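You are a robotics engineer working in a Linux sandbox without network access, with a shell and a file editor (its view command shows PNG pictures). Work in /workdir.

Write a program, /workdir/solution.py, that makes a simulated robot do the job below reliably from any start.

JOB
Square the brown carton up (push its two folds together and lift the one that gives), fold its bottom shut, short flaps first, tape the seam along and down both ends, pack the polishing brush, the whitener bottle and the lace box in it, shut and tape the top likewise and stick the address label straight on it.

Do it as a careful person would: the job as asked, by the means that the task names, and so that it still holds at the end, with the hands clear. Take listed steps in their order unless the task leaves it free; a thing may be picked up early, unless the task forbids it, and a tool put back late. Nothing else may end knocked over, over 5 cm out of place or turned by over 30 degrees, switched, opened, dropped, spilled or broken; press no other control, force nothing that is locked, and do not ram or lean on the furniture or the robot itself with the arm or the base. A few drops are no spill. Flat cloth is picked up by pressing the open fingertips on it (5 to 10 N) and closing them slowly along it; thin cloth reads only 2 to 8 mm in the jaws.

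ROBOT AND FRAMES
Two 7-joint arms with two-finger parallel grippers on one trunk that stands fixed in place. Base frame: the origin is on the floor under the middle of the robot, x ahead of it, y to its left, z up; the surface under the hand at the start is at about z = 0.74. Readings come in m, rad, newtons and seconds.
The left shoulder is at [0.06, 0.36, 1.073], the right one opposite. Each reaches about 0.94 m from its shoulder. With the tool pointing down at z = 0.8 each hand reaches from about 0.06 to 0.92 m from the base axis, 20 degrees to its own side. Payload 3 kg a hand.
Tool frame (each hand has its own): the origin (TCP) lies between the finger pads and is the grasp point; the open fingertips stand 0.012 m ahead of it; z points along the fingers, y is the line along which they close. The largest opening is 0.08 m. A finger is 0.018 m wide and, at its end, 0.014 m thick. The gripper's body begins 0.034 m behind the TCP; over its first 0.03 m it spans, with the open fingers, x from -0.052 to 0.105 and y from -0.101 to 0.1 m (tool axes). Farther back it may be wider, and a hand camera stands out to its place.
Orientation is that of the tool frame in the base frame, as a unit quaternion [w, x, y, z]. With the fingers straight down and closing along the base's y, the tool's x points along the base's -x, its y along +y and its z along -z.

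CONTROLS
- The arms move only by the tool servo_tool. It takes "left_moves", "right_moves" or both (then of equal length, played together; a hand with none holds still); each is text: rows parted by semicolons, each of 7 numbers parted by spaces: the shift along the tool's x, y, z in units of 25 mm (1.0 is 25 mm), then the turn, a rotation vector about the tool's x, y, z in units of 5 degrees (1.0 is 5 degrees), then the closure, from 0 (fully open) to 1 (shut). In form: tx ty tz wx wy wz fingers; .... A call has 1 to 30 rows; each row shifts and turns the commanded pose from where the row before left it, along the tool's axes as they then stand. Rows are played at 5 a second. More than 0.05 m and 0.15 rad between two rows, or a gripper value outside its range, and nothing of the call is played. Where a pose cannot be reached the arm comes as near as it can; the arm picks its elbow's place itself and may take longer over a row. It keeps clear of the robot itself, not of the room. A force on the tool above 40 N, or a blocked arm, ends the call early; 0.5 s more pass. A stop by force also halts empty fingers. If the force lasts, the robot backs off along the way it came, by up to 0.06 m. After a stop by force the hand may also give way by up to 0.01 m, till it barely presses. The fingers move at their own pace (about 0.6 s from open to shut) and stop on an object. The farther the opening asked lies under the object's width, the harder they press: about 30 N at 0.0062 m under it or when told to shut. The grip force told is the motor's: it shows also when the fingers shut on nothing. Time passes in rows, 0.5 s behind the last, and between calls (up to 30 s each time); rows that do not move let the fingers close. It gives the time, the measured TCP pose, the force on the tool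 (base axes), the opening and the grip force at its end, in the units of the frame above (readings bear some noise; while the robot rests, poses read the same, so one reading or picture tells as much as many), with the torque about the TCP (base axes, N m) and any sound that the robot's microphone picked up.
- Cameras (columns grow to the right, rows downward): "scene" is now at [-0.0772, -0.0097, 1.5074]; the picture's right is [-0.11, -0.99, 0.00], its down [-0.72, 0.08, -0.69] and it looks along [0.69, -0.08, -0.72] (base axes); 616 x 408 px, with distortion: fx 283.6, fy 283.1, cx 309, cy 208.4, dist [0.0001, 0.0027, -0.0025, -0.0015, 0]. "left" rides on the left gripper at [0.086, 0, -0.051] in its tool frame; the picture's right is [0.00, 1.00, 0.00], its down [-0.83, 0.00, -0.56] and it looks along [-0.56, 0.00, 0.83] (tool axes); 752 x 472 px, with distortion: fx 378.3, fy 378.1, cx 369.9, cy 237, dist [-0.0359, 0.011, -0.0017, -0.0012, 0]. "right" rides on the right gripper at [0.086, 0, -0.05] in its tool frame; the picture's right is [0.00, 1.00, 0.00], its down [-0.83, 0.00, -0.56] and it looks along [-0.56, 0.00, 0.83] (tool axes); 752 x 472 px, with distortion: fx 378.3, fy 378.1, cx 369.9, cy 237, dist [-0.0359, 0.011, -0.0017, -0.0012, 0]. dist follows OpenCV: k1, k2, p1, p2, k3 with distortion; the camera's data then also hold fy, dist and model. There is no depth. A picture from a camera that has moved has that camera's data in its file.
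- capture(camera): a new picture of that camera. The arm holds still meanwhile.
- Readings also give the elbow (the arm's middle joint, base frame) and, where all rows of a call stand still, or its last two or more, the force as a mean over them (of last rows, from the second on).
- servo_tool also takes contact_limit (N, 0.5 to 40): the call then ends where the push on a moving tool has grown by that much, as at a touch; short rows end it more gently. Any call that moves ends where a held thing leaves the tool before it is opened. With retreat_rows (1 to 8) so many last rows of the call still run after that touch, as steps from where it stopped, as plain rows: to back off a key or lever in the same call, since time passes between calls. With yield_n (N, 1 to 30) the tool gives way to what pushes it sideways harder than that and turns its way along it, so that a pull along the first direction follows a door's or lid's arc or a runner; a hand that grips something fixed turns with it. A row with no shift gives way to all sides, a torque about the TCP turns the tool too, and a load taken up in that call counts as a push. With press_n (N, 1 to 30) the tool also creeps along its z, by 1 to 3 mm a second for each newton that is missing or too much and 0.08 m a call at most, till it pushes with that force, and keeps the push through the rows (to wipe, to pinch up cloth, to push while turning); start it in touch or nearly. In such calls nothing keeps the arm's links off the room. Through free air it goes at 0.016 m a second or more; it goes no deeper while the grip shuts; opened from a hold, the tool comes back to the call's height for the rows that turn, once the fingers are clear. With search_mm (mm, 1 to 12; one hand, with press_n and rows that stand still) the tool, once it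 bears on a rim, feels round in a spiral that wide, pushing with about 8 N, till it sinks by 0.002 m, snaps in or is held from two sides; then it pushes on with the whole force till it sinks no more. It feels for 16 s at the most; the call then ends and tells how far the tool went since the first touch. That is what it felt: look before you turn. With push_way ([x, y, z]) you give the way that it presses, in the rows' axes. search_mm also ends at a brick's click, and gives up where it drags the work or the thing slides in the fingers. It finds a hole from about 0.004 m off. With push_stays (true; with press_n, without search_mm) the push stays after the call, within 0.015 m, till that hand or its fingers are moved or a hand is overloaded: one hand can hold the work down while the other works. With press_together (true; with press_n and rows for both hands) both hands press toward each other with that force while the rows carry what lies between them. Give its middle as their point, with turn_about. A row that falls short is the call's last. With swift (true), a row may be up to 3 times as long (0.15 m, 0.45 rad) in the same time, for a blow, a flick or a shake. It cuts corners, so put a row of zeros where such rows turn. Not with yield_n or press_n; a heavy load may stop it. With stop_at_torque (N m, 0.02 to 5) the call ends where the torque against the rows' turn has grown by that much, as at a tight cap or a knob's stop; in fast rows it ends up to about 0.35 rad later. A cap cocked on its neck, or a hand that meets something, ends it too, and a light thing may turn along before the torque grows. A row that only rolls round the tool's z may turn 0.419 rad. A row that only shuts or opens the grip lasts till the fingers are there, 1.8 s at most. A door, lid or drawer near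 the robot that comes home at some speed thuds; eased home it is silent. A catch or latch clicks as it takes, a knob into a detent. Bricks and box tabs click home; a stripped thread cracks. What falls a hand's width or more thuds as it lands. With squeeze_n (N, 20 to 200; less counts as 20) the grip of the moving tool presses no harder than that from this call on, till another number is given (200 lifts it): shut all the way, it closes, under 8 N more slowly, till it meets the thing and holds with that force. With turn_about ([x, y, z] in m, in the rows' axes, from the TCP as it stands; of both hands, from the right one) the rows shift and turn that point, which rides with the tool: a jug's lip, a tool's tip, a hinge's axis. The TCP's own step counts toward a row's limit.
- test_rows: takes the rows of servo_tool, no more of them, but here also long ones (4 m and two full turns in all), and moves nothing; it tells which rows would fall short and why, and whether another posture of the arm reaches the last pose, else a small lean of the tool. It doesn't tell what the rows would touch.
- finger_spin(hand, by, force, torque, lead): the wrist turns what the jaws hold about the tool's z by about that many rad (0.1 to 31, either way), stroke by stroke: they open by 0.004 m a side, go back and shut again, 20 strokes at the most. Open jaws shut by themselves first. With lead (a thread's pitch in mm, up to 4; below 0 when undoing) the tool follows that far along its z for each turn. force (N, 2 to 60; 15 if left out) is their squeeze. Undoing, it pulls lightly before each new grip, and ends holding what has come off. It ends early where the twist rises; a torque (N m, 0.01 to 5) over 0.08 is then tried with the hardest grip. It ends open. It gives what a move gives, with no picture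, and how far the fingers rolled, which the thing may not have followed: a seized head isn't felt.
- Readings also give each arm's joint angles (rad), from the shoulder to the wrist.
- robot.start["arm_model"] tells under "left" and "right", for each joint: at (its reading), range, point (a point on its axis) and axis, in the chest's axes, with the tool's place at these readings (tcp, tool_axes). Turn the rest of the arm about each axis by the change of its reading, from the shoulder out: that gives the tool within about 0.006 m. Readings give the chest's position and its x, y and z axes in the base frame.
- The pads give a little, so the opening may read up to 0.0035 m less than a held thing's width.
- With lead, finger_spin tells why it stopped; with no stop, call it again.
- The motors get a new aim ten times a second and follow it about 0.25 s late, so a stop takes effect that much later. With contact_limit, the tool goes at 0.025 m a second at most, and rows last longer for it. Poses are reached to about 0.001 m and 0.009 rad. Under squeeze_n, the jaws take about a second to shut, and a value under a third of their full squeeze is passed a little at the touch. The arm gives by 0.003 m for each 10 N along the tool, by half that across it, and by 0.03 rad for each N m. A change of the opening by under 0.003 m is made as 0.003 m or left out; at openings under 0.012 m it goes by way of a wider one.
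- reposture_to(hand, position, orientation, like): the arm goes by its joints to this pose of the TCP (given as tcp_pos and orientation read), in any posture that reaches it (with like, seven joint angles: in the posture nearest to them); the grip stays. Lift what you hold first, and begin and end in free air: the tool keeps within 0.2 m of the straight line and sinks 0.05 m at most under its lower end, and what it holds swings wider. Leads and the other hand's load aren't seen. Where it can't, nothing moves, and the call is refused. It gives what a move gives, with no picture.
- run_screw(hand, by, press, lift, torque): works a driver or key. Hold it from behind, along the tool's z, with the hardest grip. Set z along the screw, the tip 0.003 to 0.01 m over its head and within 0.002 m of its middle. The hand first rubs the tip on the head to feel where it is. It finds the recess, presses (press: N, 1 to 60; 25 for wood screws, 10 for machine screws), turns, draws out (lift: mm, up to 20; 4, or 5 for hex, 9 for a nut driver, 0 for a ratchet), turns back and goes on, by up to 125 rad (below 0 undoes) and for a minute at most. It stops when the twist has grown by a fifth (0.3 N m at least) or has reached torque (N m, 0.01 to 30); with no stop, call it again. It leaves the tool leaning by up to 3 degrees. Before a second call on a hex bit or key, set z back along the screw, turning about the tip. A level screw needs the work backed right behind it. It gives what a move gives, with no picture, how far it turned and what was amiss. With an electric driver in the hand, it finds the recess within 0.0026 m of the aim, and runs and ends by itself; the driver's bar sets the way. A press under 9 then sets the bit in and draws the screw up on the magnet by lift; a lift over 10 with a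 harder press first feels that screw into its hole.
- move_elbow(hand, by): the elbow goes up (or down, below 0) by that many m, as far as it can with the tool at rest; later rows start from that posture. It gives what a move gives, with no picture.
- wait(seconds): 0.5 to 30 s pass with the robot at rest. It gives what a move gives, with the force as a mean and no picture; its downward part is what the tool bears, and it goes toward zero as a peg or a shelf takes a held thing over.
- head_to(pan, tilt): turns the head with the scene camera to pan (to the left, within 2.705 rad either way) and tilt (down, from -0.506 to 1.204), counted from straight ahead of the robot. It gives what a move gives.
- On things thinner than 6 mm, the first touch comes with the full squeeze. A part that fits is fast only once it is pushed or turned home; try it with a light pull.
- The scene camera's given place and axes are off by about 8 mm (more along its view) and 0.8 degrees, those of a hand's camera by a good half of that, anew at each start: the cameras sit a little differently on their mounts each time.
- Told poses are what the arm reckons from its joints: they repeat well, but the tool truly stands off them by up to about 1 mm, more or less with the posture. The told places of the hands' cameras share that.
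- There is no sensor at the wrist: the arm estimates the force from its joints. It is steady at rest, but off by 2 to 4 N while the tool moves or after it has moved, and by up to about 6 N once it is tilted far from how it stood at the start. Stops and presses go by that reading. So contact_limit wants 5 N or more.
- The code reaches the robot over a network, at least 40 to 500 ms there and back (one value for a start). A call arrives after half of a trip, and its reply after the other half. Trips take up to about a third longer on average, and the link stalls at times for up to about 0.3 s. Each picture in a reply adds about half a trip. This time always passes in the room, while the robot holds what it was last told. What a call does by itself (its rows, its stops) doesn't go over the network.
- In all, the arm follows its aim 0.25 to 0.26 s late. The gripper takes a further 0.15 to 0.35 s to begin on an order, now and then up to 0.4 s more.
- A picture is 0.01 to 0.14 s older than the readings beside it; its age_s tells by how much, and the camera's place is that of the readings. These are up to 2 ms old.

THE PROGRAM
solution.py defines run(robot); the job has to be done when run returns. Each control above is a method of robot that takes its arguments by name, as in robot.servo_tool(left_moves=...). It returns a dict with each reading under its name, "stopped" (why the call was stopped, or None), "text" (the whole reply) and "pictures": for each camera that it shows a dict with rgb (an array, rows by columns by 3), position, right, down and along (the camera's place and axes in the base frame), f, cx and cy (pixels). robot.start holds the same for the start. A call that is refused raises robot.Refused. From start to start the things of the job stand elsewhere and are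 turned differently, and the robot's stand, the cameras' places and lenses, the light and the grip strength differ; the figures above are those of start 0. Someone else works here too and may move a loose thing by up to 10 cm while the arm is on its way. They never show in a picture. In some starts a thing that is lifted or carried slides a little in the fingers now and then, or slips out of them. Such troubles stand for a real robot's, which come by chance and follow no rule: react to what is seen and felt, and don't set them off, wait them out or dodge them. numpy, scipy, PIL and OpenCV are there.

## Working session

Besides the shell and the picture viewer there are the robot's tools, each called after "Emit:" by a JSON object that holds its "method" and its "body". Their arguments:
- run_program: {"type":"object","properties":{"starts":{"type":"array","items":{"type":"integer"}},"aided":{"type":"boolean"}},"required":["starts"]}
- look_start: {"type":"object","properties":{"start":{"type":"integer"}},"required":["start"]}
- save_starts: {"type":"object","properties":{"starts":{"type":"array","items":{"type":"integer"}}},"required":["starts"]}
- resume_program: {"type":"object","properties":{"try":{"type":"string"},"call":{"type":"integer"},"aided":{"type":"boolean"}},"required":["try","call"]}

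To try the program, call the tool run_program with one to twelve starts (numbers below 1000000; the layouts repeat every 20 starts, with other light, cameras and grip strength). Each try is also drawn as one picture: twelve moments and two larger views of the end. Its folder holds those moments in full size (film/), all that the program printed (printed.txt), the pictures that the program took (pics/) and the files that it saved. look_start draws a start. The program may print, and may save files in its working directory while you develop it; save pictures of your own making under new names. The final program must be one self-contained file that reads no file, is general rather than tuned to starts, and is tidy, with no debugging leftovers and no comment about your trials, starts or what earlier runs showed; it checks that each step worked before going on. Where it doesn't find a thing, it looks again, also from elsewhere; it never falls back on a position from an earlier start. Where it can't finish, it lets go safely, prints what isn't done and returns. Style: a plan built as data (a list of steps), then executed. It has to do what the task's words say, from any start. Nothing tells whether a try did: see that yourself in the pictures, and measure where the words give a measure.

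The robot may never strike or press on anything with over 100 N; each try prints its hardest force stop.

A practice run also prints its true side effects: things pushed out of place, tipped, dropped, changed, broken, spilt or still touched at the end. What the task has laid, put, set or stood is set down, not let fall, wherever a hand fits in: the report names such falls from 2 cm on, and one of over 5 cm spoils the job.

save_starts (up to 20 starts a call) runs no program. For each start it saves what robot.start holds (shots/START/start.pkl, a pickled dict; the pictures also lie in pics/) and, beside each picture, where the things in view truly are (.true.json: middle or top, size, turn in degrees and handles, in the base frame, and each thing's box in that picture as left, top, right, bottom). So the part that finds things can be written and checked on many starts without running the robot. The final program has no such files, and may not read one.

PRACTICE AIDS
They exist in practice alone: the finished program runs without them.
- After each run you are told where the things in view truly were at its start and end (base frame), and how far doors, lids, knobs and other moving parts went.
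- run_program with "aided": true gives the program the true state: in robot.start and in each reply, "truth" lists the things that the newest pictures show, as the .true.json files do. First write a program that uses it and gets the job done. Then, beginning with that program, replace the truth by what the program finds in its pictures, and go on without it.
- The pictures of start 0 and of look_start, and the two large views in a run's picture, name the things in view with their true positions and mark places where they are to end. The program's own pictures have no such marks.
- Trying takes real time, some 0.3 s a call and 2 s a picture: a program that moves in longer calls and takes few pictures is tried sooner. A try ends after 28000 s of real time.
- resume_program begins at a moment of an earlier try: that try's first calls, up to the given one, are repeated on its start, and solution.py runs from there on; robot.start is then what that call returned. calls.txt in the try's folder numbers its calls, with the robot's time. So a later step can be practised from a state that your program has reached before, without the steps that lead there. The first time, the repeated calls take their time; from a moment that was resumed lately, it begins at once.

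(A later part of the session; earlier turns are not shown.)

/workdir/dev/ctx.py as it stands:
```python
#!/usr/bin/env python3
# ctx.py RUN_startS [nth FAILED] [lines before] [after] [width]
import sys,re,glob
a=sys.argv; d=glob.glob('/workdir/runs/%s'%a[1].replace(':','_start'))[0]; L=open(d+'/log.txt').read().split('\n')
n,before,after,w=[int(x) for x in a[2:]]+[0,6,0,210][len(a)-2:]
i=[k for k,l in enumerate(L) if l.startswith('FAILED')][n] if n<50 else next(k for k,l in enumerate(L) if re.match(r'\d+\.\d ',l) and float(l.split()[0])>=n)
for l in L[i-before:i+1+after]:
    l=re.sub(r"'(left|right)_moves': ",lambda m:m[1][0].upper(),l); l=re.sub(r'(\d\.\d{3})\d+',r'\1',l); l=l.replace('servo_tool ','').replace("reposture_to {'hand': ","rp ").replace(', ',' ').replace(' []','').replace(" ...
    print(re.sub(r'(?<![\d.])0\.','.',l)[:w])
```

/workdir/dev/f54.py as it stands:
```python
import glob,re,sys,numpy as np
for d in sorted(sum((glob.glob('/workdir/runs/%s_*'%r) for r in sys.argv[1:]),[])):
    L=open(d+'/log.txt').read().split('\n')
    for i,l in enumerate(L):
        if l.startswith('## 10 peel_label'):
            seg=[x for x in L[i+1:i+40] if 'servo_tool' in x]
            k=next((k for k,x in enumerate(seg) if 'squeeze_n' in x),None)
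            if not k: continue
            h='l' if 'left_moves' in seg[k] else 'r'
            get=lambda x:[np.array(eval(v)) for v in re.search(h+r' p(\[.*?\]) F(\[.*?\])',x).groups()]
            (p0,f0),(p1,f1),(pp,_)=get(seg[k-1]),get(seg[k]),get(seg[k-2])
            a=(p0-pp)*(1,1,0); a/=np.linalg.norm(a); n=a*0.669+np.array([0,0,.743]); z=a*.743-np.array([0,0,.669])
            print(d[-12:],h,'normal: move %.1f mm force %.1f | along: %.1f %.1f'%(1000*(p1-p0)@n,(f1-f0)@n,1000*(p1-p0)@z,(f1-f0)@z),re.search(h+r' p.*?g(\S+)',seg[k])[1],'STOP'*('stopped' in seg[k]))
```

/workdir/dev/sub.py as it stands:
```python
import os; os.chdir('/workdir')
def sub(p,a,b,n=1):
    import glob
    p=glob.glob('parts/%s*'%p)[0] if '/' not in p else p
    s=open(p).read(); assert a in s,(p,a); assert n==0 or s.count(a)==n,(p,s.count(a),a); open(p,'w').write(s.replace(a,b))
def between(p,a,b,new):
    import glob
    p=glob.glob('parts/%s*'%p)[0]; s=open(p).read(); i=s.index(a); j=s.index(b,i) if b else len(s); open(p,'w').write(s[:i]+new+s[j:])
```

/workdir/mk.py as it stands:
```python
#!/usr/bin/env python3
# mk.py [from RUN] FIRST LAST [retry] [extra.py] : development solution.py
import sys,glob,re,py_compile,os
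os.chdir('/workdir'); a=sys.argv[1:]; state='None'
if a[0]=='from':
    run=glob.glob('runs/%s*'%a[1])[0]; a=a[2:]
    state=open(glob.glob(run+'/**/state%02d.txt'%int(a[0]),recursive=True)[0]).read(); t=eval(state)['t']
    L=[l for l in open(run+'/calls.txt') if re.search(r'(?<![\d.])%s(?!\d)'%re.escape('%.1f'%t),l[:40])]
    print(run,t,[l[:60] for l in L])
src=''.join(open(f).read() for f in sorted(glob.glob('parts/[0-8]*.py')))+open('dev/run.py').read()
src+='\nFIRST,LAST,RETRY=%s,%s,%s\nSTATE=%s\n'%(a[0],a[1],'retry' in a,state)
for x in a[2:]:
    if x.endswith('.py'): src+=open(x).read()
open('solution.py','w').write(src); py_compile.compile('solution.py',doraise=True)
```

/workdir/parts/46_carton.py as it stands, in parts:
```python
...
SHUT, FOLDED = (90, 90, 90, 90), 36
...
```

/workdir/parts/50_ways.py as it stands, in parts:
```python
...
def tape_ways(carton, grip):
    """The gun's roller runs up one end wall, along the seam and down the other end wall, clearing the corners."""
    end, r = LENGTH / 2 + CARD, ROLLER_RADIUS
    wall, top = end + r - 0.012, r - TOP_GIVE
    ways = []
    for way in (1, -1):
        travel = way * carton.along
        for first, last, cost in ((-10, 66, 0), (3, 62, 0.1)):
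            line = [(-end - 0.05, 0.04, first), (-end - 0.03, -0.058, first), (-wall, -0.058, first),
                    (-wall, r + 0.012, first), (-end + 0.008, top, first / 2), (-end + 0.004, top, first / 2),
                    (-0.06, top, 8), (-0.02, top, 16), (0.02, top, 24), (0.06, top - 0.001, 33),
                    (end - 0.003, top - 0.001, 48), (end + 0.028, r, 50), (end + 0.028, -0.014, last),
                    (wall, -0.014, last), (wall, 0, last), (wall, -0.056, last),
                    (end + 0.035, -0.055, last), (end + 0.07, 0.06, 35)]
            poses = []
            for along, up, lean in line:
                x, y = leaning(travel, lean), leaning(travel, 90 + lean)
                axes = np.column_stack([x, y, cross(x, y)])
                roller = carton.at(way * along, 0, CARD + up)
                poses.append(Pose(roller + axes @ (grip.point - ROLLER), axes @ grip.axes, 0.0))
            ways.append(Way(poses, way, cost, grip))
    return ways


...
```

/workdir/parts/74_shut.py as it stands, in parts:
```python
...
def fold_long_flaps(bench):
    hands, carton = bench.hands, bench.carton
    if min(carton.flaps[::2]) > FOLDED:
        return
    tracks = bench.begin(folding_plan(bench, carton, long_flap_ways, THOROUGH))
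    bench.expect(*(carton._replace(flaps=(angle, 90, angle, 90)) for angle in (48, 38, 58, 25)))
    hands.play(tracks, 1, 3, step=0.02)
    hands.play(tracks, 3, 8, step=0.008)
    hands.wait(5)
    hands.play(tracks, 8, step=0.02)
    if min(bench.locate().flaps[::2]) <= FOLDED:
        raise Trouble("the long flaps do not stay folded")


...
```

```bash
cd /workdir && python3 - <<'EOF'
exec(open('dev/sub.py').read())
sub('50','(end + 0.035, -0.055, last)','(end + 0.035, -0.035, last)')
EOF
./mk.py from 090_start39 3 4 retry; grep -E "^#= 2 fold_(long|short)" runs/090_start139/log.txt | cut -c1-230 | head -14
```

```text
runs/090_start39 386.7 ['156 386.7 s reposture_to\n']
#= 2 fold_short_flaps t=288 real 49 cpu 2 bottom up 0.5963 -0.2439 yaw -89.6 sh 88.3 fl [ 5. 96. -1. 95.] | [0.506, -0.244, 0.876] -89.0/90 RBF=94 
#= 2 fold_long_flaps t=334 real 38 cpu 2 bottom up 0.6011 -0.2420 yaw -91.0 sh 87.7 fl [40. 87. 34. 88.] | [0.509, -0.24, 0.876] -90.0/90 RBF=94 FBF=49 
#= 2 fold_short_flaps t=339 real 0 cpu 0 bottom up 0.6002 -0.2417 yaw -90.8 sh 87.5 fl [41. 86. 32. 88.] | [0.509, -0.24, 0.876] -90.0/90 RBF=94 FBF=49 
#= 2 fold_long_flaps t=403 real 47 cpu 2 bottom up 0.6019 -0.2431 yaw -90.9 sh 87.0 fl [40. 89. 33. 90.] | [0.511, -0.24, 0.876] -90.0/90 RBF=94 FBF=51 
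#= 2 fold_short_flaps t=407 real 0 cpu 0 bottom up 0.6016 -0.2430 yaw -90.8 sh 86.9 fl [41. 88. 32. 90.] | [0.511, -0.24, 0.876] -90.0/90 RBF=94 FBF=51 
#= 2 fold_long_flaps t=466 real 42 cpu 2 bottom up 0.6020 -0.2436 yaw -90.9 sh 87.0 fl [42. 87. 32. 90.] | [0.511, -0.24, 0.876] -90.0/90 RBF=94 FBF=52 
#= 2 fold_short_flaps t=471 real 0 cpu 0 bottom up 0.6017 -0.2436 yaw -90.8 sh 86.9 fl [43. 87. 32. 89.] | [0.511, -0.24, 0.876] -90.0/90 RBF=94 FBF=52 
#= 2 fold_long_flaps t=534 real 43 cpu 3 bottom up 0.6029 -0.2437 yaw -91.0 sh 87.2 fl [43. 87. 33. 88.] | [0.512, -0.24, 0.876] -90.0/90 RBF=94 FBF=52 
#= 2 fold_short_flaps t=539 real 0 cpu 0 bottom up 0.6029 -0.2433 yaw -91.1 sh 87.3 fl [44. 87. 33. 88.] | [0.512, -0.24, 0.876] -90.0/90 RBF=94 FBF=52 
#= 2 fold_long_flaps t=609 real 45 cpu 3 bottom up 0.6035 -0.2440 yaw -91.0 sh 87.0 fl [44. 88. 33. 88.] | [0.513, -0.241, 0.876] -90.0/90 RBF=94 FBF=52 
#= 2 fold_short_flaps t=614 real 0 cpu 0 bottom up 0.6035 -0.2437 yaw -91.1 sh 87.1 fl [44. 88. 33. 87.] | [0.513, -0.241, 0.876] -90.0/90 RBF=94 FBF=52 
#= 2 fold_long_flaps t=684 real 49 cpu 3 bottom up 0.6035 -0.2438 yaw -91.1 sh 86.9 fl [44. 88. 33. 89.] | [0.513, -0.241, 0.876] -91.0/90 RBF=94 FBF=52 
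#= 2 fold_short_flaps t=688 real 0 cpu 0 bottom up 0.6034 -0.2437 yaw -91.2 sh 87.3 fl [44. 88. 33. 88.] | [0.513, -0.241, 0.876] -91.0/90 RBF=94 FBF=52 
#= 2 fold_long_flaps t=748 real 44 cpu 2 bottom up 0.6055 -0.2441 yaw -91.2 sh 87.3 fl [44. 88. 34. 89.] | [0.515, -0.241, 0.876] -91.0/90 RBF=94 FBF=52 
```

Emit:
{"method": "resume_program", "body": {"try": "090_start39", "call": 157, "aided": true}}

```text
start 39: the program ran to its end; ended at 743 s after 159 calls; force stops 0; side effects: none; picture: runs/093_start39/film.png
truly, at the start (base frame, m): brown carton middle [0.699, -0.254, 0.742], turned -109.0 degrees; polishing brush middle [0.588, 0.001, 0.759], turned 156.0 degrees; brown carton inside top [0.657, -0.24, 0.828], turned -109.0 degrees; whitener bottle middle [0.693, 0.112, 0.775], turned 93.0 degrees; lace box middle [0.569, 0.181, 0.755], turned -28.0 degrees; address label middle [0.814, 0.037, 0.815], turned -63.0 degrees; brown carton back bottom flap middle [0.556, -0.385, 0.752], turned to 0.0 degrees (shut 90.0, open 0.0); brown carton front bottom flap middle [0.61, -0.224, 0.742], turned to 0.0 degrees (shut 90.0, open 0.0); brown carton back wall middle [0.645, -0.415, 0.752], turned to 178.0 degrees (shut 90.0, open 0.0); brown carton left bottom flap middle [0.625, -0.192, 0.749], turned to 0.0 degrees (shut 90.0, open 0.0); brown carton left wall middle [0.71, -0.221, 0.749], turned to 2.0 degrees (shut 90.0, open 0.0); brown carton right bottom flap middle [0.549, -0.42, 0.745], turned to -0.0 degrees (shut 90.0, open 0.0); brown carton back top flap middle [0.734, -0.445, 0.752], turned to 0.0 degrees (shut 90.0, open 0.0); brown carton front top flap middle [0.788, -0.284, 0.742], turned to 0.0 degrees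 (shut 90.0, open 0.0); brown carton left top flap middle [0.795, -0.25, 0.749], turned to 0.0 degrees (shut 90.0, open 0.0); leaflet middle [0.983, -0.346, 0.873], turned -99.0 degrees
truly, at the end (base frame, m): brown carton middle [0.609, -0.27, 0.876], turned -176.0 degrees; polishing brush middle [0.588, 0.001, 0.759], turned 156.0 degrees; brown carton inside top [0.615, -0.357, 0.921], turned -176.0 degrees; whitener bottle middle [0.693, 0.112, 0.775], turned 93.0 degrees; lace box middle [0.569, 0.181, 0.755], turned -28.0 degrees; address label middle [0.814, 0.037, 0.815], turned -63.0 degrees; brown carton left bottom flap middle [0.691, -0.35, 0.921], turned to 93.1 degrees (shut 90.0, open 0.0); brown carton front bottom flap middle [0.612, -0.313, 0.927], turned to 90.3 degrees (shut 90.0, open 0.0); brown carton back bottom flap middle [0.613, -0.401, 0.927], turned to 90.3 degrees (shut 90.0, open 0.0); brown carton left wall middle [0.734, -0.349, 0.876], turned to 88.0 degrees (shut 90.0, open 0.0); brown carton right bottom flap middle [0.534, -0.364, 0.92], turned to 94.0 degrees (shut 90.0, open 0.0); brown carton back wall middle [0.616, -0.444, 0.876], turned to 92.0 degrees (shut 90.0, open 0.0); brown carton left top flap middle [0.735, -0.349, 0.787], turned to -1.3 degrees (shut 90.0, open 0.0); brown carton right wall middle [0.491, -0.365, 0.876], turned to 88.0 degrees (shut 90.0, open 0.0); brown carton front top flap middle [0.609, -0.271, 0.783], turned to 0.8 degrees (shut 90.0, open 0.0); leaflet middle [0.983, -0.346, 0.873], turned -99.0 degrees
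truly, parts that move: brown carton back bottom flap turns from 90 (shut) to 0 (open) degrees: 0 at the start, -5.6 to 90.4 on the way, 90.3 at the end; brown carton front bottom flap turns from 90 (shut) to 0 (open) degrees: 0 at the start, 0 to 90.4 on the way, 90.3 at the end; brown carton back wall turns from 90 (shut) to 0 (open) degrees: 178 at the start, 45.3 to 178 on the way, 92 at the end; brown carton left bottom flap turns from 90 (shut) to 0 (open) degrees: 0 at the start, -0.2 to 153.8 on the way, 93.1 at the end; brown carton left wall turns from 90 (shut) to 0 (open) degrees: 2 at the start, 2 to 134.7 on the way, 88 at the end; brown carton right bottom flap turns from 90 (shut) to 0 (open) degrees: -0 at the start, -0.5 to 155.3 on the way, 94 at the end; brown carton back top flap turns from 90 (shut) to 0 (open) degrees: 0 at the start, -1.3 to 1.2 on the way, 0.9 at the end; brown carton front top flap turns from 90 (shut) to 0 (open) degrees: 0 at the start, -0.6 to 2.8 on the way, 0.8 at the end
ALL DONE bottom up 0.6103 -0.3596 yaw -176.5 sh 90.0 fl [90. 90. 90. 90.] | [0.609, -0.27, 0.876] -176.0/90 LBF=93 FBF=90 BBF=90 LW=88 RBF=94
```

```bash
cd /workdir; grep -n "FOLDED" parts/*.py | cut -c1-170; cat parts/46_carton.py | sed -n 95,209p
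```

```text
parts/46_carton.py:7:SHUT, FOLDED = (90, 90, 90, 90), 36
parts/74_shut.py:12:    if max(carton.flaps[::2]) > FOLDED:
parts/74_shut.py:30:    if min(carton.flaps[::2]) > FOLDED:
parts/74_shut.py:38:    if min(bench.locate().flaps[::2]) <= FOLDED:
parts/74_shut.py:66:    if min(carton.flaps[::2]) <= FOLDED:
    def body(self):
        """The block of the standing carton without its upper flaps and its rim."""
        return lowered(self._replace(flaps=SHUT).block(), 0.012)

    def overhang(self, edge):
        return edge - self.panels()[..., 0].min()

    def points(self):
        return (face_shares(np.linspace(0, 1, 9), (0, 0.5, 1)) @ self.panels()).reshape(-1, 3)

    def room(self, blocks):
        """How far the carton keeps from the blocks."""
        return clearance(self.points(), 0.0, blocks)

    def numbers(self):
        return vec(self.x, self.y, self.yaw, self.shear, *self.flaps)

    def with_numbers(self, numbers):
        return Carton(self.stance, *numbers[:4], tuple(numbers[4:]))


def in_sight(view, panels, points):
    """Whether points are hidden neither by the arms nor by the panels."""
    visible, sight = view.shows(points), view.camera()[0] - points
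    sight /= np.linalg.norm(sight, axis=-1, keepdims=True)
    for a, b, _, d in panels:
        inverse = np.linalg.inv(np.column_stack([b - a, d - a, unit(cross(b - a, d - a))]))
        own, way = (points - a) @ inverse.T, sight @ inverse.T
        far = -own[..., 2] / (way[..., 2] + 1e-9)
        hit = own[..., :2] + far[..., None] * way[..., :2]
        visible &= (far < 0.002) | (np.abs(hit - 0.5) > 0.498).any(-1)
    return visible


def edge_pieces(view, carton):
    """The visible pieces of the carton's edges, as a function that gives five points of each for any such carton."""
    panels = carton.panels()
    picks = []
    for p, flat in enumerate(view.project(panels)):
        for k in range(4):
            hinge = k % 2 == 0 if p < 4 else k == 0
            bent = 4 <= p < 8 and carton.flaps[p - 4] > 40 or p < 4 and k == 0 and carton.stance == UPRIGHT
            if (k != 3 if p < 4 else p < 6) if carton.shut else bent or not hinge:
                count = round(np.linalg.norm(flat[k] - flat[(k + 1) % 4]) / 16)
                picks += [(p, k, (n + np.linspace(0.1, 0.9, 5)) / count) for n in range(count)]
    p, k, share = (np.array(column) for column in zip(*picks))

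    def points(panels):
        return panels[p, k][:, None] + share[..., None] * (panels[p, (k + 1) % 4] - panels[p, k])[:, None]

    visible = in_sight(view, panels, points(panels)).sum(1) > 3
    p, k, share = p[visible], k[visible], share[visible]
    return (lambda other: points(other.panels())), p


def normals_of(pixels):
    run = pixels[..., -1, :] - pixels[..., 0, :]
    return run[..., ::-1] * (1, -1) / (np.linalg.norm(run, axis=-1, keepdims=True) + 1e-9)


def edge_strength(view, pixels, normals):
    """From 0 to 1, how much of an edge the picture shows along each piece."""
    step = view.sample(view.tone, pixels + normals[..., None, :]) - view.sample(view.tone, pixels - normals[..., None, :])
    mean = np.linalg.norm(step.mean(-2), axis=-1)
    return mean / (mean + 0.08)


def carton_scores(view, carton, shifts):
    """How well the picture's edges and colours bear out the carton, for each of some shifts. A shut top may bear the label."""
    marks = edge_pieces(view, carton)[0](carton)[:, ::2]
    faces = face_shares((0.08, 0.29, 0.5, 0.71, 0.92), (0.2, 0.8)) @ carton.panels()
    panel, spot = np.nonzero(in_sight(view, carton.panels(), faces))
    if min(len(marks), len(spot)) < 8:
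        return np.zeros(len(shifts))
    redness = view.sample(view.redness, view.project(faces[panel, spot] + shifts[:, None]))
    colour = np.where(carton.shut & (panel == 6), np.interp(redness, (0, TAPED), (-1, 1)),
                      np.interp(redness, (-0.08, 0, 0.035, 0.16, TAPED), (-1, 0, 1, 1, -1)))
    colour[(redness < -0.1) & (panel > 3) & carton.shut] = 0.5
    pixels = view.project(marks + shifts[:, None, None])
    return (np.minimum(edge_strength(view, pixels, normals_of(pixels)) / 0.62, 1).mean(1) + 0.6 * colour.mean(1)) / 1.6


def search_carton(view, guesses, reach):
    """The few best of the guesses, each shifted by up to a reach to where it fits the picture best."""
    steps = np.arange(-reach, reach + 0.001, 0.005)
    shifts = np.array([(x, y, 0) for x in steps for y in steps])
    rated = []
    for guess in guesses:
        scores = carton_scores(view, guess, shifts)
        x, y, _ = shifts[scores.argmax()]
        rated.append((scores.max(), guess._replace(x=guess.x + x, y=guess.y + y)))
    return [guess for _, guess in sorted(rated, key=lambda pair: -pair[0])[:4]]


def refine_carton(view, carton):
    """Draws the carton's edges onto the picture's. Gives the carton and how well it then fits."""
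    prior = carton.numbers()
    rigid = carton.shear < 4 or carton.taped
    spread = vec(0.02, 0.02, 5, 0.1 if rigid else 5, *[0.3 if carton.stance == LYING else 4] * 4)
    for reach in (4, 2.5, 2):
        points, _ = edge_pieces(view, carton)
        pixels = view.project(points(carton))
        normals = normals_of(pixels)
        offsets = np.arange(-reach, reach + 0.1, 0.25)
        profile = edge_strength(view, pixels + offsets[:, None, None, None] * normals[:, None], normals)
        best = (profile / (1 - profile) * np.exp(-0.5 * (offsets[:, None] / reach) ** 2)).argmax(0)
        weight = profile[best, np.arange(len(best))] * (best > 0) * (best < len(offsets) - 1)
        found = (pixels[:, 2] * normals).sum(1) + offsets[best]

        def residuals(numbers):
            miss = (view.project(points(carton.with_numbers(numbers))[:, 2]) * normals).sum(1) - found
            return np.concatenate([2 * weight * np.sign(miss) * np.sqrt(np.log1p(miss ** 2)), (numbers - prior) / spread])

        carton = carton.with_numbers(least_squares(residuals, carton.numbers(), x_scale=spread, max_nfev=8).x)
    return carton, carton_scores(view, carton, np.zeros((1, 3)))[0]
```

```bash
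cd /workdir && cat parts/60_bench.py
```

```text
# ---------------------------------------------------------------- what is known of the workplace

def blocks_of(name, pose):
    """Blocks that cover a thing where it stands."""
    def block(x, y, yaw, length, width, height):
        return upright_block(posed(vec(x, y, 0), pose), pose[2] + yaw, length, width, TABLE, TABLE + height)

    if name == GUN:
        return ([block(0.036, 0.011, yaw, 0.104, 0.06, 0.058) for yaw in (0, 60, 120)]
                + [block(-0.088, -0.017, 0, 0.135, 0.035, 0.048), block(0.115, -0.03, -30, 0.09, 0.04, 0.058)])
    if name == LEAFLET:
        axes = turn(Z, pose[2]) @ turn(Y, 19)
        return [Block(posed(TABLE * Z, pose) + axes @ vec(0.074, 0, 0.15), axes, vec(0.08, 0.215, 0.16))]
    return [block(*{BOX: (0, 0, 0, 0.085, 0.048, 0.03), BRUSH: (0, 0, 0, 0.12, 0.042, 0.038),
                    BOTTLE: (0, 0, 0, 0.04, 0.04, 0.071), FALLEN: (0, 0, 0, 0.071, 0.042, 0.042),
                    LABEL: (0.014, 0, 0, 0.142, 0.12, 0.076), ON_EDGE: (0, 0, 0, 0.31, 0.062, 0.112)}[name])]


def looking_ways(target, gap):
    """The hand's camera circles over a point."""
    ways = []
    for first in range(0, 360, 45):
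        poses = []
        for azimuth in range(first, first + 151, 30):
            R = tool_axes(leaning(heading(azimuth), -17), heading(azimuth))
            poses.append(placed(target - 0.34 * leaning(heading(azimuth), 17), R, CAMERA, gap))
        ways.append(Way(poses))
    return ways


def for_both(ways, *arguments):
    return {hand: ways(*arguments, hand) for hand in HANDS}


class Bench:
    """The robot's knowledge of the table and what is on it, and the means to keep that up to date."""

    def __init__(self, robot):
        self.robot = robot
        self.hands = Hands(robot)
        self.planner = self.hands.planner
        self.mounts = {camera: np.zeros(6) for camera in ("scene", *HANDS)}
        self.table, self.fixed, self.leaflets = None, [], {}
        self.carton, self.maybe = None, []
        self.things, self.held, self.rated = {}, {}, {}
        self.lost, self.homes, self.found_again = {}, {}, {}
        self.tape_misses = 0

    @property
    def edge(self):
        return self.table.centre[0] - self.table.half[0]

    def blocks(self, *without):
        """Everything that is not to be touched."""
        return self.fixed + [block for name, pose in self.things.items() if name not in without
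                             for block in blocks_of(name, pose)]

    def everything(self):
        return self.blocks() + ([self.carton.block()] if self.carton else [])

    # looking

    def view(self, camera="scene"):
        return View(self.robot.capture(camera=camera)["pictures"][camera], self.mounts[camera], self.hands.all_balls())

    def free(self, view):
        """Where a picture shows the table's top, hidden neither by the arms nor by the carton."""
        floor = view.on_level(view.rays, TABLE)
        free = (view.arm_depth > 2) & (np.abs(floor - self.table.centre)[..., :2] < self.table.half[:2] - 0.004).all(2)
        if self.carton and self.carton.shear > 10:
            free &= ~grown(shape_of(view, view.project(self.carton.panels())), 2)
        return free

    def kind(self, name):
        return self.found_again.get(name, KINDS[name])

    def sight(self, view, name, near=None, seen=0.7, kind=None):
        """The best sighting of a thing, or None. The fallen bottle's ends are told apart by its cap."""
        for s in sightings(view, kind or self.kind(name), self.free(view)):
            apart = clearance(vec(*s.pose[:2], TABLE + 0.02)[None], 0.0, self.blocks(name)) > 0
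            if s.match > 0.66 and s.seen > seen and apart and (near is None or math.dist(s.pose[:2], near[:2]) < 0.16):
                for pose in (s.pose, s.pose + 180 * Z):
                    if name != FALLEN or teal(*view.sample(view.colour, view.project(posed(FALLEN_CAP[None], pose)))[0]):
                        return s._replace(pose=pose)
        return None

    def note_room(self, view):
        """Walls behind and to the right of the table, cupboards behind the robot, and the leaflets."""
        self.table = table_top(view)
        right = self.table.centre[1] - self.table.half[1]
        self.fixed = [upright_block((self.edge + 1.2, 0), 0, 1, 4, 0, 2.5),
                      upright_block((0.5, right - 0.52), 0, 4, 1, 0, 2.5),
                      upright_block((self.edge - 0.96, right - 0.05), 0, 1, 1, 0, 2.5)]
        for s in sightings(view, KINDS[LEAFLET], self.free(view)):
            if s.match > 0.73 and s.seen > 0.15 and s.pose[0] > self.edge + 0.3 and abs(s.pose[2]) < 40:
                self.leaflets[bool(s.pose[1] > 0.15)] = s.pose
        self.fixed += [block for pose in self.leaflets.values() for block in blocks_of(LEAFLET, pose)]

    def aim_head(self, pan=0.0, tilt=0.0):
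        self.hands.now = self.robot.head_to(pan=math.atan2(-0.1, self.edge + 0.3) + pan,
                                            tilt=math.atan2(0.7, self.edge + 0.28) + tilt)

    def review(self, view):
        """Notes the new places of things that the picture no longer shows at their old ones, and names them."""
        moved = []
        for name, pose in self.things.items():
            s = self.sight(view, name, pose, seen=0.6)
            if s and math.dist(s.pose[:2], pose[:2]) > 0.012:
                if s.match > agreement(view, self.kind(name), pose, s.patch, self.free(view))[0] + 0.1:
                    self.things[name] = s.pose
                    moved.append(name)
        return moved

    def look_down(self, target, slant):
        """A hand camera's view from above a point, or None."""
        rated = self.choose_either(gazing_ways(target, slant), bulk=[self.carton.block()])
        return rated[1] and self.view(*self.take_up(rated))

    def fit_carton(self, view, guesses, reach):
        fits = [refine_carton(view, guess) for guess in search_carton(view, guesses, reach)]
        return max(fits, key=lambda fit: fit[1], default=(None, 0))

    def expect(self, likeliest, *others):
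        """Notes the states that the next move may leave the carton in."""
        self.maybe = [likeliest, self.carton, *others]
        self.carton = likeliest

    def locate(self):
        """Clears the view and finds the carton and the loose things anew."""
        self.hands.park(self.everything())
        view = self.view()
        carton, score = self.fit_carton(view, self.maybe, 0.035)
        if score < 0.8:
            turned = [c._replace(yaw=c.yaw + yaw) for c in self.maybe for yaw in range(-24, 25, 6)]
            carton, score = max((carton, score), self.fit_carton(view, turned, 0.12), key=lambda fit: fit[1])
        if score < 0.65:
            raise Trouble("the carton is not to be made out")
        self.carton, self.maybe = carton, [carton]
        self.review(view)
        return carton

    def recheck(self):
        """Makes sure that nothing was moved while the arms were on their way."""
        view = self.view()
        shifts = np.array([(x, y, 0) for x in np.arange(-0.11, 0.111, 0.005) for y in np.arange(-0.11, 0.111, 0.005)])
        scores = carton_scores(view, self.carton, shifts)
        here = scores[np.linalg.norm(shifts, axis=1) < 0.008].max()
        moved = self.review(view) + ["carton"] * bool(scores.max() > max(here + 0.1, 0.6))
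        if moved:
            raise Trouble("moved meanwhile: " + ", ".join(moved))

    # reaching

    def choose(self, ways, bulk=(), without=(), each=12, close=(), load=None):
        """The merit and the best choice for each hand that has ways; another hand is taken as parked."""
        rated = {}
        for h in ways:
            rated[h] = self.planner.rate(h, ways[h], self.blocks(*without), bulk, load or self.hands.load[h], each, close)
            if not rated[h]:
                return 0, None
        if len(rated) == 2:
            return self.planner.pair(rated["left"], rated["right"])
        merit, choice = beside(rated[h], *self.hands.parked_balls(OTHER[h]))
        return merit, choice and {h: choice}

    def choose_either(self, ways, **options):
        return max((self.choose({h: ways}, **options) for h in HANDS), key=lambda rated: rated[0])

    def pickings(self, name, hand, carton, moved=0 * X):
        """The good choices with which a hand can pick a thing up beside the carton, the best first."""
        key = (name, hand, repr(self.things), repr(moved))
        if key not in self.rated:
            ways = fetching_ways(self.things[name] + moved, GRIPS[name])
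            choices = self.planner.rate(hand, ways, self.blocks(name), each=THOROUGH)
            self.rated[key] = varied([choice for choice in choices if choice.merit > 0.4], 40)
        block = carton.block()
        return [choice for choice in self.rated[key] if clearance(*choice.balls, [block]).min() > 0.008]

    def take_up(self, rated, busy=None):
        """Brings the hands to the beginnings of their chosen ways. Gives the ways' poses."""
        if not rated[1]:
            raise Trouble("the arms cannot reach there")
        self.hands.take_up(rated[1], self.everything(), busy)
        return {h: choice.way.poses for h, choice in rated[1].items()}

    def begin(self, rated):
        """Takes up the chosen ways, sets the fingers and looks once more."""
        tracks = self.take_up(rated)
        self.hands.play(tracks, 0, 1, hold=2)
        self.recheck()
        return tracks
```

```bash
cd /workdir && python3 - <<'EOF'
import glob,re,collections
T=[];F=[]
for f in glob.glob('runs/08[3-9]_*/log.txt')+glob.glob('runs/090_*/log.txt'):
    seen=set()
    for l in open(f):
        m=re.match(r'#= (\d) fold_long_flaps.*real (\d+).* fl \[(.*?)\] \| (.*)',l)
        if m and int(m[2])>5 and m[1] not in seen:
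            seen.add(m[1]); fl=[float(x) for x in m[3].split()]
            t=[int(x) for x in re.findall(r'[FB]%sF=(\d+)'%('B' if m[1]=='2' else 'T'),m[4])]
            if t: T.append(min(t)); F.append((min(fl[::2]),min(t),f.split('/')[1],m[1]))
print(sorted(T)); print(sorted(F)[:12])
EOF
```

```text
[46, 46, 46, 46, 47, 47, 47, 47, 47, 47, 47, 47, 47, 47, 48, 48, 48, 48, 49, 49, 49, 49, 49, 50, 50, 50, 50, 50, 50, 50, 50, 50, 50, 50, 50, 50, 50, 50, 50, 50, 50, 50, 50, 51, 51, 51, 51]
[(34.0, 49, '090_start139', '2'), (35.0, 47, '087_start136', '2'), (44.0, 48, '087_start138', '8'), (45.0, 47, '083_start99', '2'), (45.0, 47, '089_start154', '2'), (46.0, 47, '089_start139', '2'), (47.0, 46, '089_start145', '2'), (47.0, 47, '087_start135', '2'), (47.0, 49, '089_start151', '2'), (47.0, 50, '083_start86', '2'), (47.0, 50, '087_start121', '2'), (47.0, 50, '089_start146', '2')]
```

```bash
cd /workdir && python3 - <<'EOF'
exec(open('dev/sub.py').read())
sub('46','SHUT, FOLDED = (90, 90, 90, 90), 36','SHUT, FOLDED = (90, 90, 90, 90), 27')
sub('74','for angle in (48, 38, 58, 25)','for angle in (48, 38, 58, 18)')
EOF
grep -n FAILED runs/090_start151/log.txt runs/090_start149/log.txt | cut -c1-220; cat parts/76_pack.py parts/78_label.py
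```

```text
runs/090_start151/log.txt:373:FAILED 7 pack t=680 Trouble('the arms found no free way') ['pack:2450', 'begin:1672', 'take_up:1667', 'take_up:614', 'fail:443']
runs/090_start151/log.txt:405:FAILED 7 pack t=720 Trouble('stopped in row 1 (left hand): the force on the tool passed its limit at 40 N (the readings are from after the stop); the commanded pose is now the measured one')
runs/090_start149/log.txt:616:FAILED 10 peel_label t=1080 Trouble('stopped in row 1 (right hand): the force on the tool passed its limit at 40 N (the readings are from after the stop); the commanded pose is now the measu


def way_to_free(bench, name, hand, carton):
    """The move after which a hand can pick up a thing that is hemmed in, or None."""
    return way_aside(bench, name, carton, lambda by: all(bench.pickings(name, hand, carton, by - short * unit(by))
                                                         for short in (0, 0.014)))


def stowing_plan(bench, carton, name, each):
    """The merit and the choice of the hand that is best placed to put a thing in. Later things are likely to come free."""
    plans, pose, block = [(0, None)], bench.things[name], carton.block()
    later = any(other in bench.things for other in GOODS[:GOODS.index(name)])
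    for hand in HANDS:
        merit, choices = bench.choose({hand: stowing_ways(carton, name)}, each=each, close=[lowered(block, 0.008)])
        if merit and not bench.pickings(name, hand, carton):
            slid = pose + 0.06 * heading(bearing(carton.middle - pose))
            merit = min(merit, 0.91, bench.choose({hand: fetching_ways(slid, GRIPS[name])}, without=bench.things, each=6)[0])
            merit = merit if merit and (later or way_to_free(bench, name, hand, carton)) else 0
        plans.append((merit, choices))
    return max(plans, key=lambda plan: plan[0])


def packing_merit(bench, carton, to_beat, each):
    merit = max(shutting_merit(bench, carton, to_beat, each), 0.9 * MAKESHIFT)
    for name in GOODS:
        if merit > to_beat and name in bench.things:
            merit = min(merit, stowing_plan(bench, carton, name, each // 2)[0])
    return merit


def pack(name, bench):
    hands = bench.hands
    if name not in bench.things:
        return
    choices = stowing_plan(bench, bench.carton, name, THOROUGH)[1]
    if not choices:
        raise Trouble(f"no hand can bring the {name} into the carton")
    hand, = choices
    for _ in range(3):
        move = not bench.pickings(name, hand, bench.carton) and way_to_free(bench, name, hand, bench.carton)
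        if move:
            move()
    take(bench, hand, name, bench.pickings(name, hand, bench.carton), GENTLE)
    tracks = bench.begin((1, choices))
    hands.play(tracks, 1, 5, step=0.008, swing=0.05)
    hands.play(tracks, 5, -3, step=0.003, swing=0.03, contact_limit=12)
    hands.play(tracks, -3, -2, step=0.0015, hold=1, contact_limit=8)
    if hands.gap(hand) < 0.02 or hands.pose(hand).p[2] > tracks[hand][-3].p[2] + 0.012:
        raise Trouble(f"the {name} did not reach the carton's floor")
    hands.grip({hand: tracks[hand][-1].gap}, squeeze_n=FIRM)
    del bench.held[hand]
    hands.load[hand] = NO_LOAD
    hands.play(tracks, -2, step=0.012)
    bench.locate()


def laying_plan(bench, carton, hand, camera, each):
    ways = {hand: laying_ways(carton, camera), OTHER[hand]: pinning_ways(carton)}
    return bench.choose(ways, [carton.block()], each=each // 2, load=NO_LOAD)


def labelling_plan(bench, carton, each):
    """The merit, the hand, and the side of its camera with which the label can be both peeled off and laid on."""
    pose, best = bench.things[LABEL], (0, None, None)
    for hand, camera in itertools.product(HANDS, (1, -1)):
        merit = bench.choose({hand: peeling_ways(pose, camera)}, [*blocks_of(LABEL, pose), carton.block()], [LABEL], each)[0]
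        if merit > best[0]:
            merit = min(merit, laying_plan(bench, carton, hand, camera, each)[0])
            best = max(best, (merit, hand, camera), key=lambda plan: plan[0])
    return best


def labelling_merit(bench, carton, to_beat, each):
    return labelling_plan(bench, carton, each)[0] if LABEL in bench.things else 1


def peel_label(bench):
    if LABEL not in bench.things:
        return
    hands, pose = bench.hands, bench.things[LABEL]
    _, hand, camera = labelling_plan(bench, bench.carton, THOROUGH)
    if not hand:
        raise Trouble("no hand can bring the label to the carton")
    feeder = blocks_of(LABEL, pose)
    tracks = bench.begin(bench.choose({hand: peeling_ways(pose, camera)}, [*feeder, bench.carton.block()], [LABEL], THOROUGH))
    hands.play(tracks, 1, 2, step=0.015)
    hands.play(tracks, 2, 4, step=0.005, hold=1)
    hands.play(tracks, 4, 5, hold=5, squeeze_n=FIRM)
    if not 0.0001 < hands.gap(hand) < 0.002:
        raise Trouble(f"the {hand} hand missed the label's tab")
    hands.play(tracks, 5, 6, step=0.005)
    hands.play(tracks, 6, step=0.012, hold=1)
    if hands.gap(hand) < 0.0001:
        raise Trouble("the label slipped from the fingers")
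    del bench.things[LABEL]
    bench.fixed += feeder
    bench.held[hand], hands.load[hand] = (LABEL, camera, pose), LABEL_LOAD


def lay_label(bench):
    hands = bench.hands
    for hand, (_, camera, _) in list(bench.held.items()):
        tracks = bench.begin(laying_plan(bench, bench.carton, hand, camera, 2 * THOROUGH))
        hands.play(tracks, 1, 2, step=0.008)
        hands.play(tracks, 2, 6, step=0.004)
        hands.play(tracks, 6, 7, step=0.02)
        hands.play(tracks, 7, 8, step=0.003, hold=2)
        hands.play(tracks, 8, 9, hold=3)
        del bench.held[hand]
        hands.load[hand] = NO_LOAD
        hands.play(tracks, 9, 10, step=0.004, hold=2)
        hands.play(tracks, 10, step=0.015)
    label_on_top(bench)


def label_on_top(bench):
    """The pose of the label where it lies flat on the carton."""
    carton = bench.locate()
    view = bench.view()
    top = shape_of(view, [view.project(carton.ring(0.01, CARD))])
    up = RIM[carton.stance] + CARD - TABLE
    kind = Kind([prism(0, 0, LABEL_LENGTH, 0.076, up, up + 0.0005)], white, (carton.yaw,))
    for seen in sightings(view, kind, top & (view.arm_depth > 2)):
        if seen.match > 0.78:
            return seen.pose
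    raise Trouble("the label does not lie flat on the carton")


def press_label(bench):
    hands, pose = bench.hands, label_on_top(bench)
    rated = bench.choose_either(dabbing_ways(bench.carton, pose), bulk=[bench.carton.block()], each=THOROUGH)
    (hand, poses), = bench.begin(rated).items()
    height = hands.feel_down(hand, poses[1], 0.008, 0.012)
    ups = (0.008, *np.linspace(0.003, -0.006, 7), -0.006, 0, 0.008)
    hands.move(hand, *(shifted(dab, (height + up) * Z) for dab in poses[1:-1] for up in ups), step=0.01)
    hands.move(hand, poses[-1], step=0.02)
    if abs(wrap(label_on_top(bench)[2] - bench.carton.yaw, 180)) > 6:
        print("The label sits askew.")
```

```bash
cd /workdir && python3 dev/ctx.py 090:151 0 8 33 175; echo; python3 dev/ctx.py 090:149 0 5 0 200; python3 dev/f54.py 090 089 2>/dev/null | cut -c1-150 | head -20
```

```text
OTHER POSTURE [ .92 -.03 -.53  2.22 -.45  .94  1.7 ] [.618 -.024 -.227 2.222 -.442 .942 1.684]
676.2 rp 'right'} l p[.400 .520 1.220] F[-1.4 .2 .6] g.0/16 r p[.567 -.203 1.033] F[-1.5 .6 -.2] g26.4/21 
OTHER POSTURE [ .92 -.03 -.53  2.22 -.45  .94  1.7 ] [.618 -.024 -.227 2.222 -.442 .942 1.684]
677.5 rp 'right'} l p[.400 .520 1.220] F[-1.3 .1 .7] g.0/16 r p[.567 -.203 1.033] F[-1.5 .5 -.2] g26.4/21 
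OTHER POSTURE [ .92 -.03 -.53  2.22 -.45  .94  1.7 ] [.618 -.024 -.227 2.222 -.442 .942 1.684]
678.8 rp 'right'} l p[.400 .520 1.220] F[-1.3 .0 .7] g.0/17 r p[.567 -.203 1.033] F[-1.5 .5 -.2] g26.4/21 
OTHER POSTURE [ .92 -.03 -.53  2.22 -.45  .94  1.7 ] [.618 -.024 -.227 2.222 -.442 .942 1.684]
680.2 rp 'right'} l p[.400 .520 1.220] F[-1.4 .1 .6] g.0/16 r p[.567 -.203 1.033] F[-1.5 .5 -.2] g26.4/21 
FAILED 7 pack t=680 Trouble('the arms found no free way') ['pack:2450' 'begin:1672' 'take_up:1667' 'take_up:614' 'fail:443']
680.2 capture 'scene'}  [.495 -.086 .792] 30.0/90 LW=88 BBF=90 RBF=90 LBF=90 FBF=90
#= 7 pack t=680 real 32 cpu 1 upright .541 -.159 yaw -149.4 sh 90.1 fl [ 1.  2. -1.  .] | [.495 -.086 .792] 30.0/90 LW=88 BBF=90 RBF=90 LBF=90 FBF=90 brush [.528 -.179 .765]/-
681.4 {L1 R1} l p[.400 .520 1.220] F[-1.4 .1 .7] g.0/17 r p[.567 -.203 1.033] F[-1.5 .5 -.2] g26.4/21 T[-.11 -.08 .27]
683.0 wait {'seconds': 1} l p[.400 .520 1.220] F[-1.3 .1 .7] g.0/17 r p[.567 -.203 1.033] F[-1.5 .5 -.2] g26.4/21 
684.9 rp 'right'} l p[.400 .520 1.220] F[-1.6 -1.1 1.2] g.0/16 r p[.548 -.177 1.077] F[-1.1 .7 .0] g26.4/21 
687.5 rp 'right'} l p[.400 .520 1.220] F[-1.8 -1.8 -.1] g.0/16 r p[.531 .016 1.003] F[-.8 -.4 .8] g26.4/21 
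690.1 rp 'right'} l p[.400 .520 1.220] F[.0 -2.6 1.3] g.0/17 r p[.443 .191 .918] F[-1.5 .6 .2] g26.4/21 
690.1 test_rows {R1} l pNone FNone g.0/0 r pNone FNone g.0/0  ['every row is in reach']
692.0 {R5} l p[.400 .520 1.220] F[-1.5 -.6 1.0] g.0/16 r p[.443 .191 .827] F[-.6 -.1 -.1] g26.4/21 T[.01 -.08 .02]
693.3 {R3} l p[.400 .520 1.220] F[-1.4 -.6 1.1] g.0/17 r p[.443 .190 .814] F[-1.5 -.2 .3] g26.4/21 T[-.06 -.28 -.14]
695.4 {R7} l p[.400 .520 1.220] F[-1.4 -.7 1.1] g.0/17 r p[.443 .191 .808] F[-.2 .3 2.2] g26.4/21 T[-.01 -.08 .03]
697.5 {R4} l p[.400 .520 1.220] F[-1.3 -.6 1.1] g.0/16 r p[.443 .190 .808] F[-.3 -.2 .0] g64.4/0 T[.01 .05 -.04]
699.2 {R5} l p[.400 .520 1.22] F[-1.2 -1.9 .5] g.0/17 r p[.442 .190 .918] F[-1.6 -.4 .2] g64.4/0 T[-.16 -.13 .06]
OTHER POSTURE [ .23 -.03  .06  2.03  .06  1.11 -.88] [.304 -.037 -.014 2.032 .059 1.107 -.885]
701.1 rp 'right'} l p[.400 .519 1.220] F[-.2 -1.9 .7] g.0/16 r p[.585 -.194 1.105] F[-1.3 .8 .5] g64.4/0 
702.9 rp 'right'} l p[.400 .519 1.220] F[-1.0 -2.1 .6] g.0/17 r p[.399 -.520 1.219] F[-.7 -.5 1.6] g64.4/0 
702.9 capture 'scene'}  [.495 -.086 .792] 30.0/90 
## 7 need
#= 7 need t=703 real 0 cpu 0 upright .541 -.159 yaw -149.3 sh 90.1 fl [ 1.  3. -1.  .] | [.495 -.086 .792] 30.0/90  
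## 7 make_room
#= 7 make_room t=703 real 2 cpu 1 upright .541 -.159 yaw -149.3 sh 90.1 fl [ 1.  3. -1.  .] | [.495 -.086 .792] 30.0/90  
## 7 pack
708.3 rp 'left'} l p[.485 .354 1.075] F[-2.0 -1.7 2.2] g.0/16 r p[.399 -.520 1.219] F[-.5 .7 .1] g64.4/0 
710.9 rp 'left'} l p[.443 .191 .918] F[-.4 -2.1 1.0] g.0/16 r p[.399 -.520 1.219] F[.0 -.3 -.5] g64.4/0 
710.9 test_rows {L1} l pNone FNone g.0/0 r pNone FNone g.0/0  ['every row is in reach']
713.0 {L3} l p[.443 .191 .917] F[-1.4 -.5 .9] g64.4/0 r p[.399 -.52 1.219] F[.0 -.3 -.5] g64.4/0 T[-.01 .03 .15]
713.0 capture 'scene'}  [.495 -.086 .792] 30.0/90 FBF=90
713.0 capture 'left'}  [.495 -.086 .792] 30.0/90 RBF=90
716.1 {L4} l p[.443 .191 .862] F[-1.1 -1.5 1.2] g64.4/0 r p[.399 -.520 1.219] F[-.3 -.6 -.6] g64.4/0 T[-.06 .06 .06]
719.2 {L12 'contact_limit': 10} l p[.443 .191 .807] F[-2.4 -2.8 2.1] g64.4/0 r p[.399 -.52 1.219] F[-.9 -.5 .0] g64.4/0 T[-.16 -.01 .09]
720.5 {L7 'squeeze_n': 20} l p[.443 .191 .808] F[-1.6 -.4 5.4] g27.5/21 r p[.399 -.520 1.219] F[-1.0 -.4 .0] g64.4/0 T[-.1 -.03 .2] ['stopped in row 1 (left hand): the force o
FAILED 7 pack t=720 Trouble('stopped in row 1 (left hand): the force on the tool passed its limit at 40 N (the readings are from after the stop); the commanded pose is now the
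720.5 capture 'scene'}  [.495 -.086 .792] 30.0/90 RBF=90

1073.5 {R3} l p[.400 .518 1.22] F[.5 .2 -1.0] g.0/19 r p[.506 .006 .913] F[.8 -.5 -1.1] g40.0/0 T[.1 -.02 -.23]
1073.5 capture 'scene'}  [.352 -.188 .792] 50.0/90 RTF=97 FTF=90 BTF=90 BBF=90 LTF=96 LW=89
1076.1 {R6} l p[.400 .518 1.22] F[1.4 .3 -.2] g.0/19 r p[.510 .009 .827] F[.7 .3 -.3] g40.0/0 T[-.14 -.12 .11]
1078.9 {R11} l p[.400 .518 1.22] F[1.0 -.2 -.4] g.0/20 r p[.543 .029 .837] F[1.2 -1.3 -1.0] g20.2/0 T[.16 -.11 -.28]
1079.9 {R6 'squeeze_n': 200} l p[.400 .518 1.219] F[.9 -.9 -.8] g.0/20 r p[.543 .029 .837] F[.9 -1.1 -1.0] g1.1/0 T[.09 -.05 -.3] ['stopped in row 1 (right hand): the force on the tool passed its limi
FAILED 10 peel_label t=1080 Trouble('stopped in row 1 (right hand): the force on the tool passed its limit at 40 N (the readings are from after the stop); the commanded pose is now the measured one') 
089_start139 r normal: move 2.3 mm force 3.7 | along: -1.3 -2.5 0.3/34 
089_start140 r normal: move -0.3 mm force -0.9 | along: -0.5 -1.7 0.3/24 
089_start141 r normal: move 3.4 mm force 5.5 | along: -1.9 -6.0 0.3/30 
089_start142 r normal: move 0.8 mm force 0.4 | along: -0.3 0.6 0.4/31 
089_start143 l normal: move 2.8 mm force 6.7 | along: -0.9 -3.0 0.4/37 
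089_start145 l normal: move 2.0 mm force 3.9 | along: 3.3 6.1 0.3/33 
089_start146 r normal: move 2.8 mm force 4.6 | along: -0.8 -1.9 0.3/24 
089_start149 l normal: move -0.3 mm force -1.9 | along: -0.7 -0.8 0.4/25 
089_start151 l normal: move 1.5 mm force 4.5 | along: -0.1 2.2 0.3/20 
089_start153 l normal: move -0.0 mm force 0.2 | along: -0.2 0.1 0.4/21 
089_start154 r normal: move -0.1 mm force -0.1 | along: -0.1 -0.2 0.4/24 
089_start159 r normal: move 0.0 mm force -0.4 | along: -0.1 -0.5 0.3/39 
090_start121 l normal: move 0.0 mm force 0.1 | along: 0.0 -0.1 0.4/22 
090_start139 r normal: move 0.8 mm force 3.9 | along: -0.4 -2.9 0.3/35 
090_start149 r normal: move 0.2 mm force -0.1 | along: -0.4 -0.1 1.1/0 STOP
090_start149 l normal: move -0.1 mm force 0.4 | along: -0.2 -0.2 0.4/25 
090_start151 l normal: move 0.3 mm force 4.9 | along: -0.1 -0.8 0.3/21 
```

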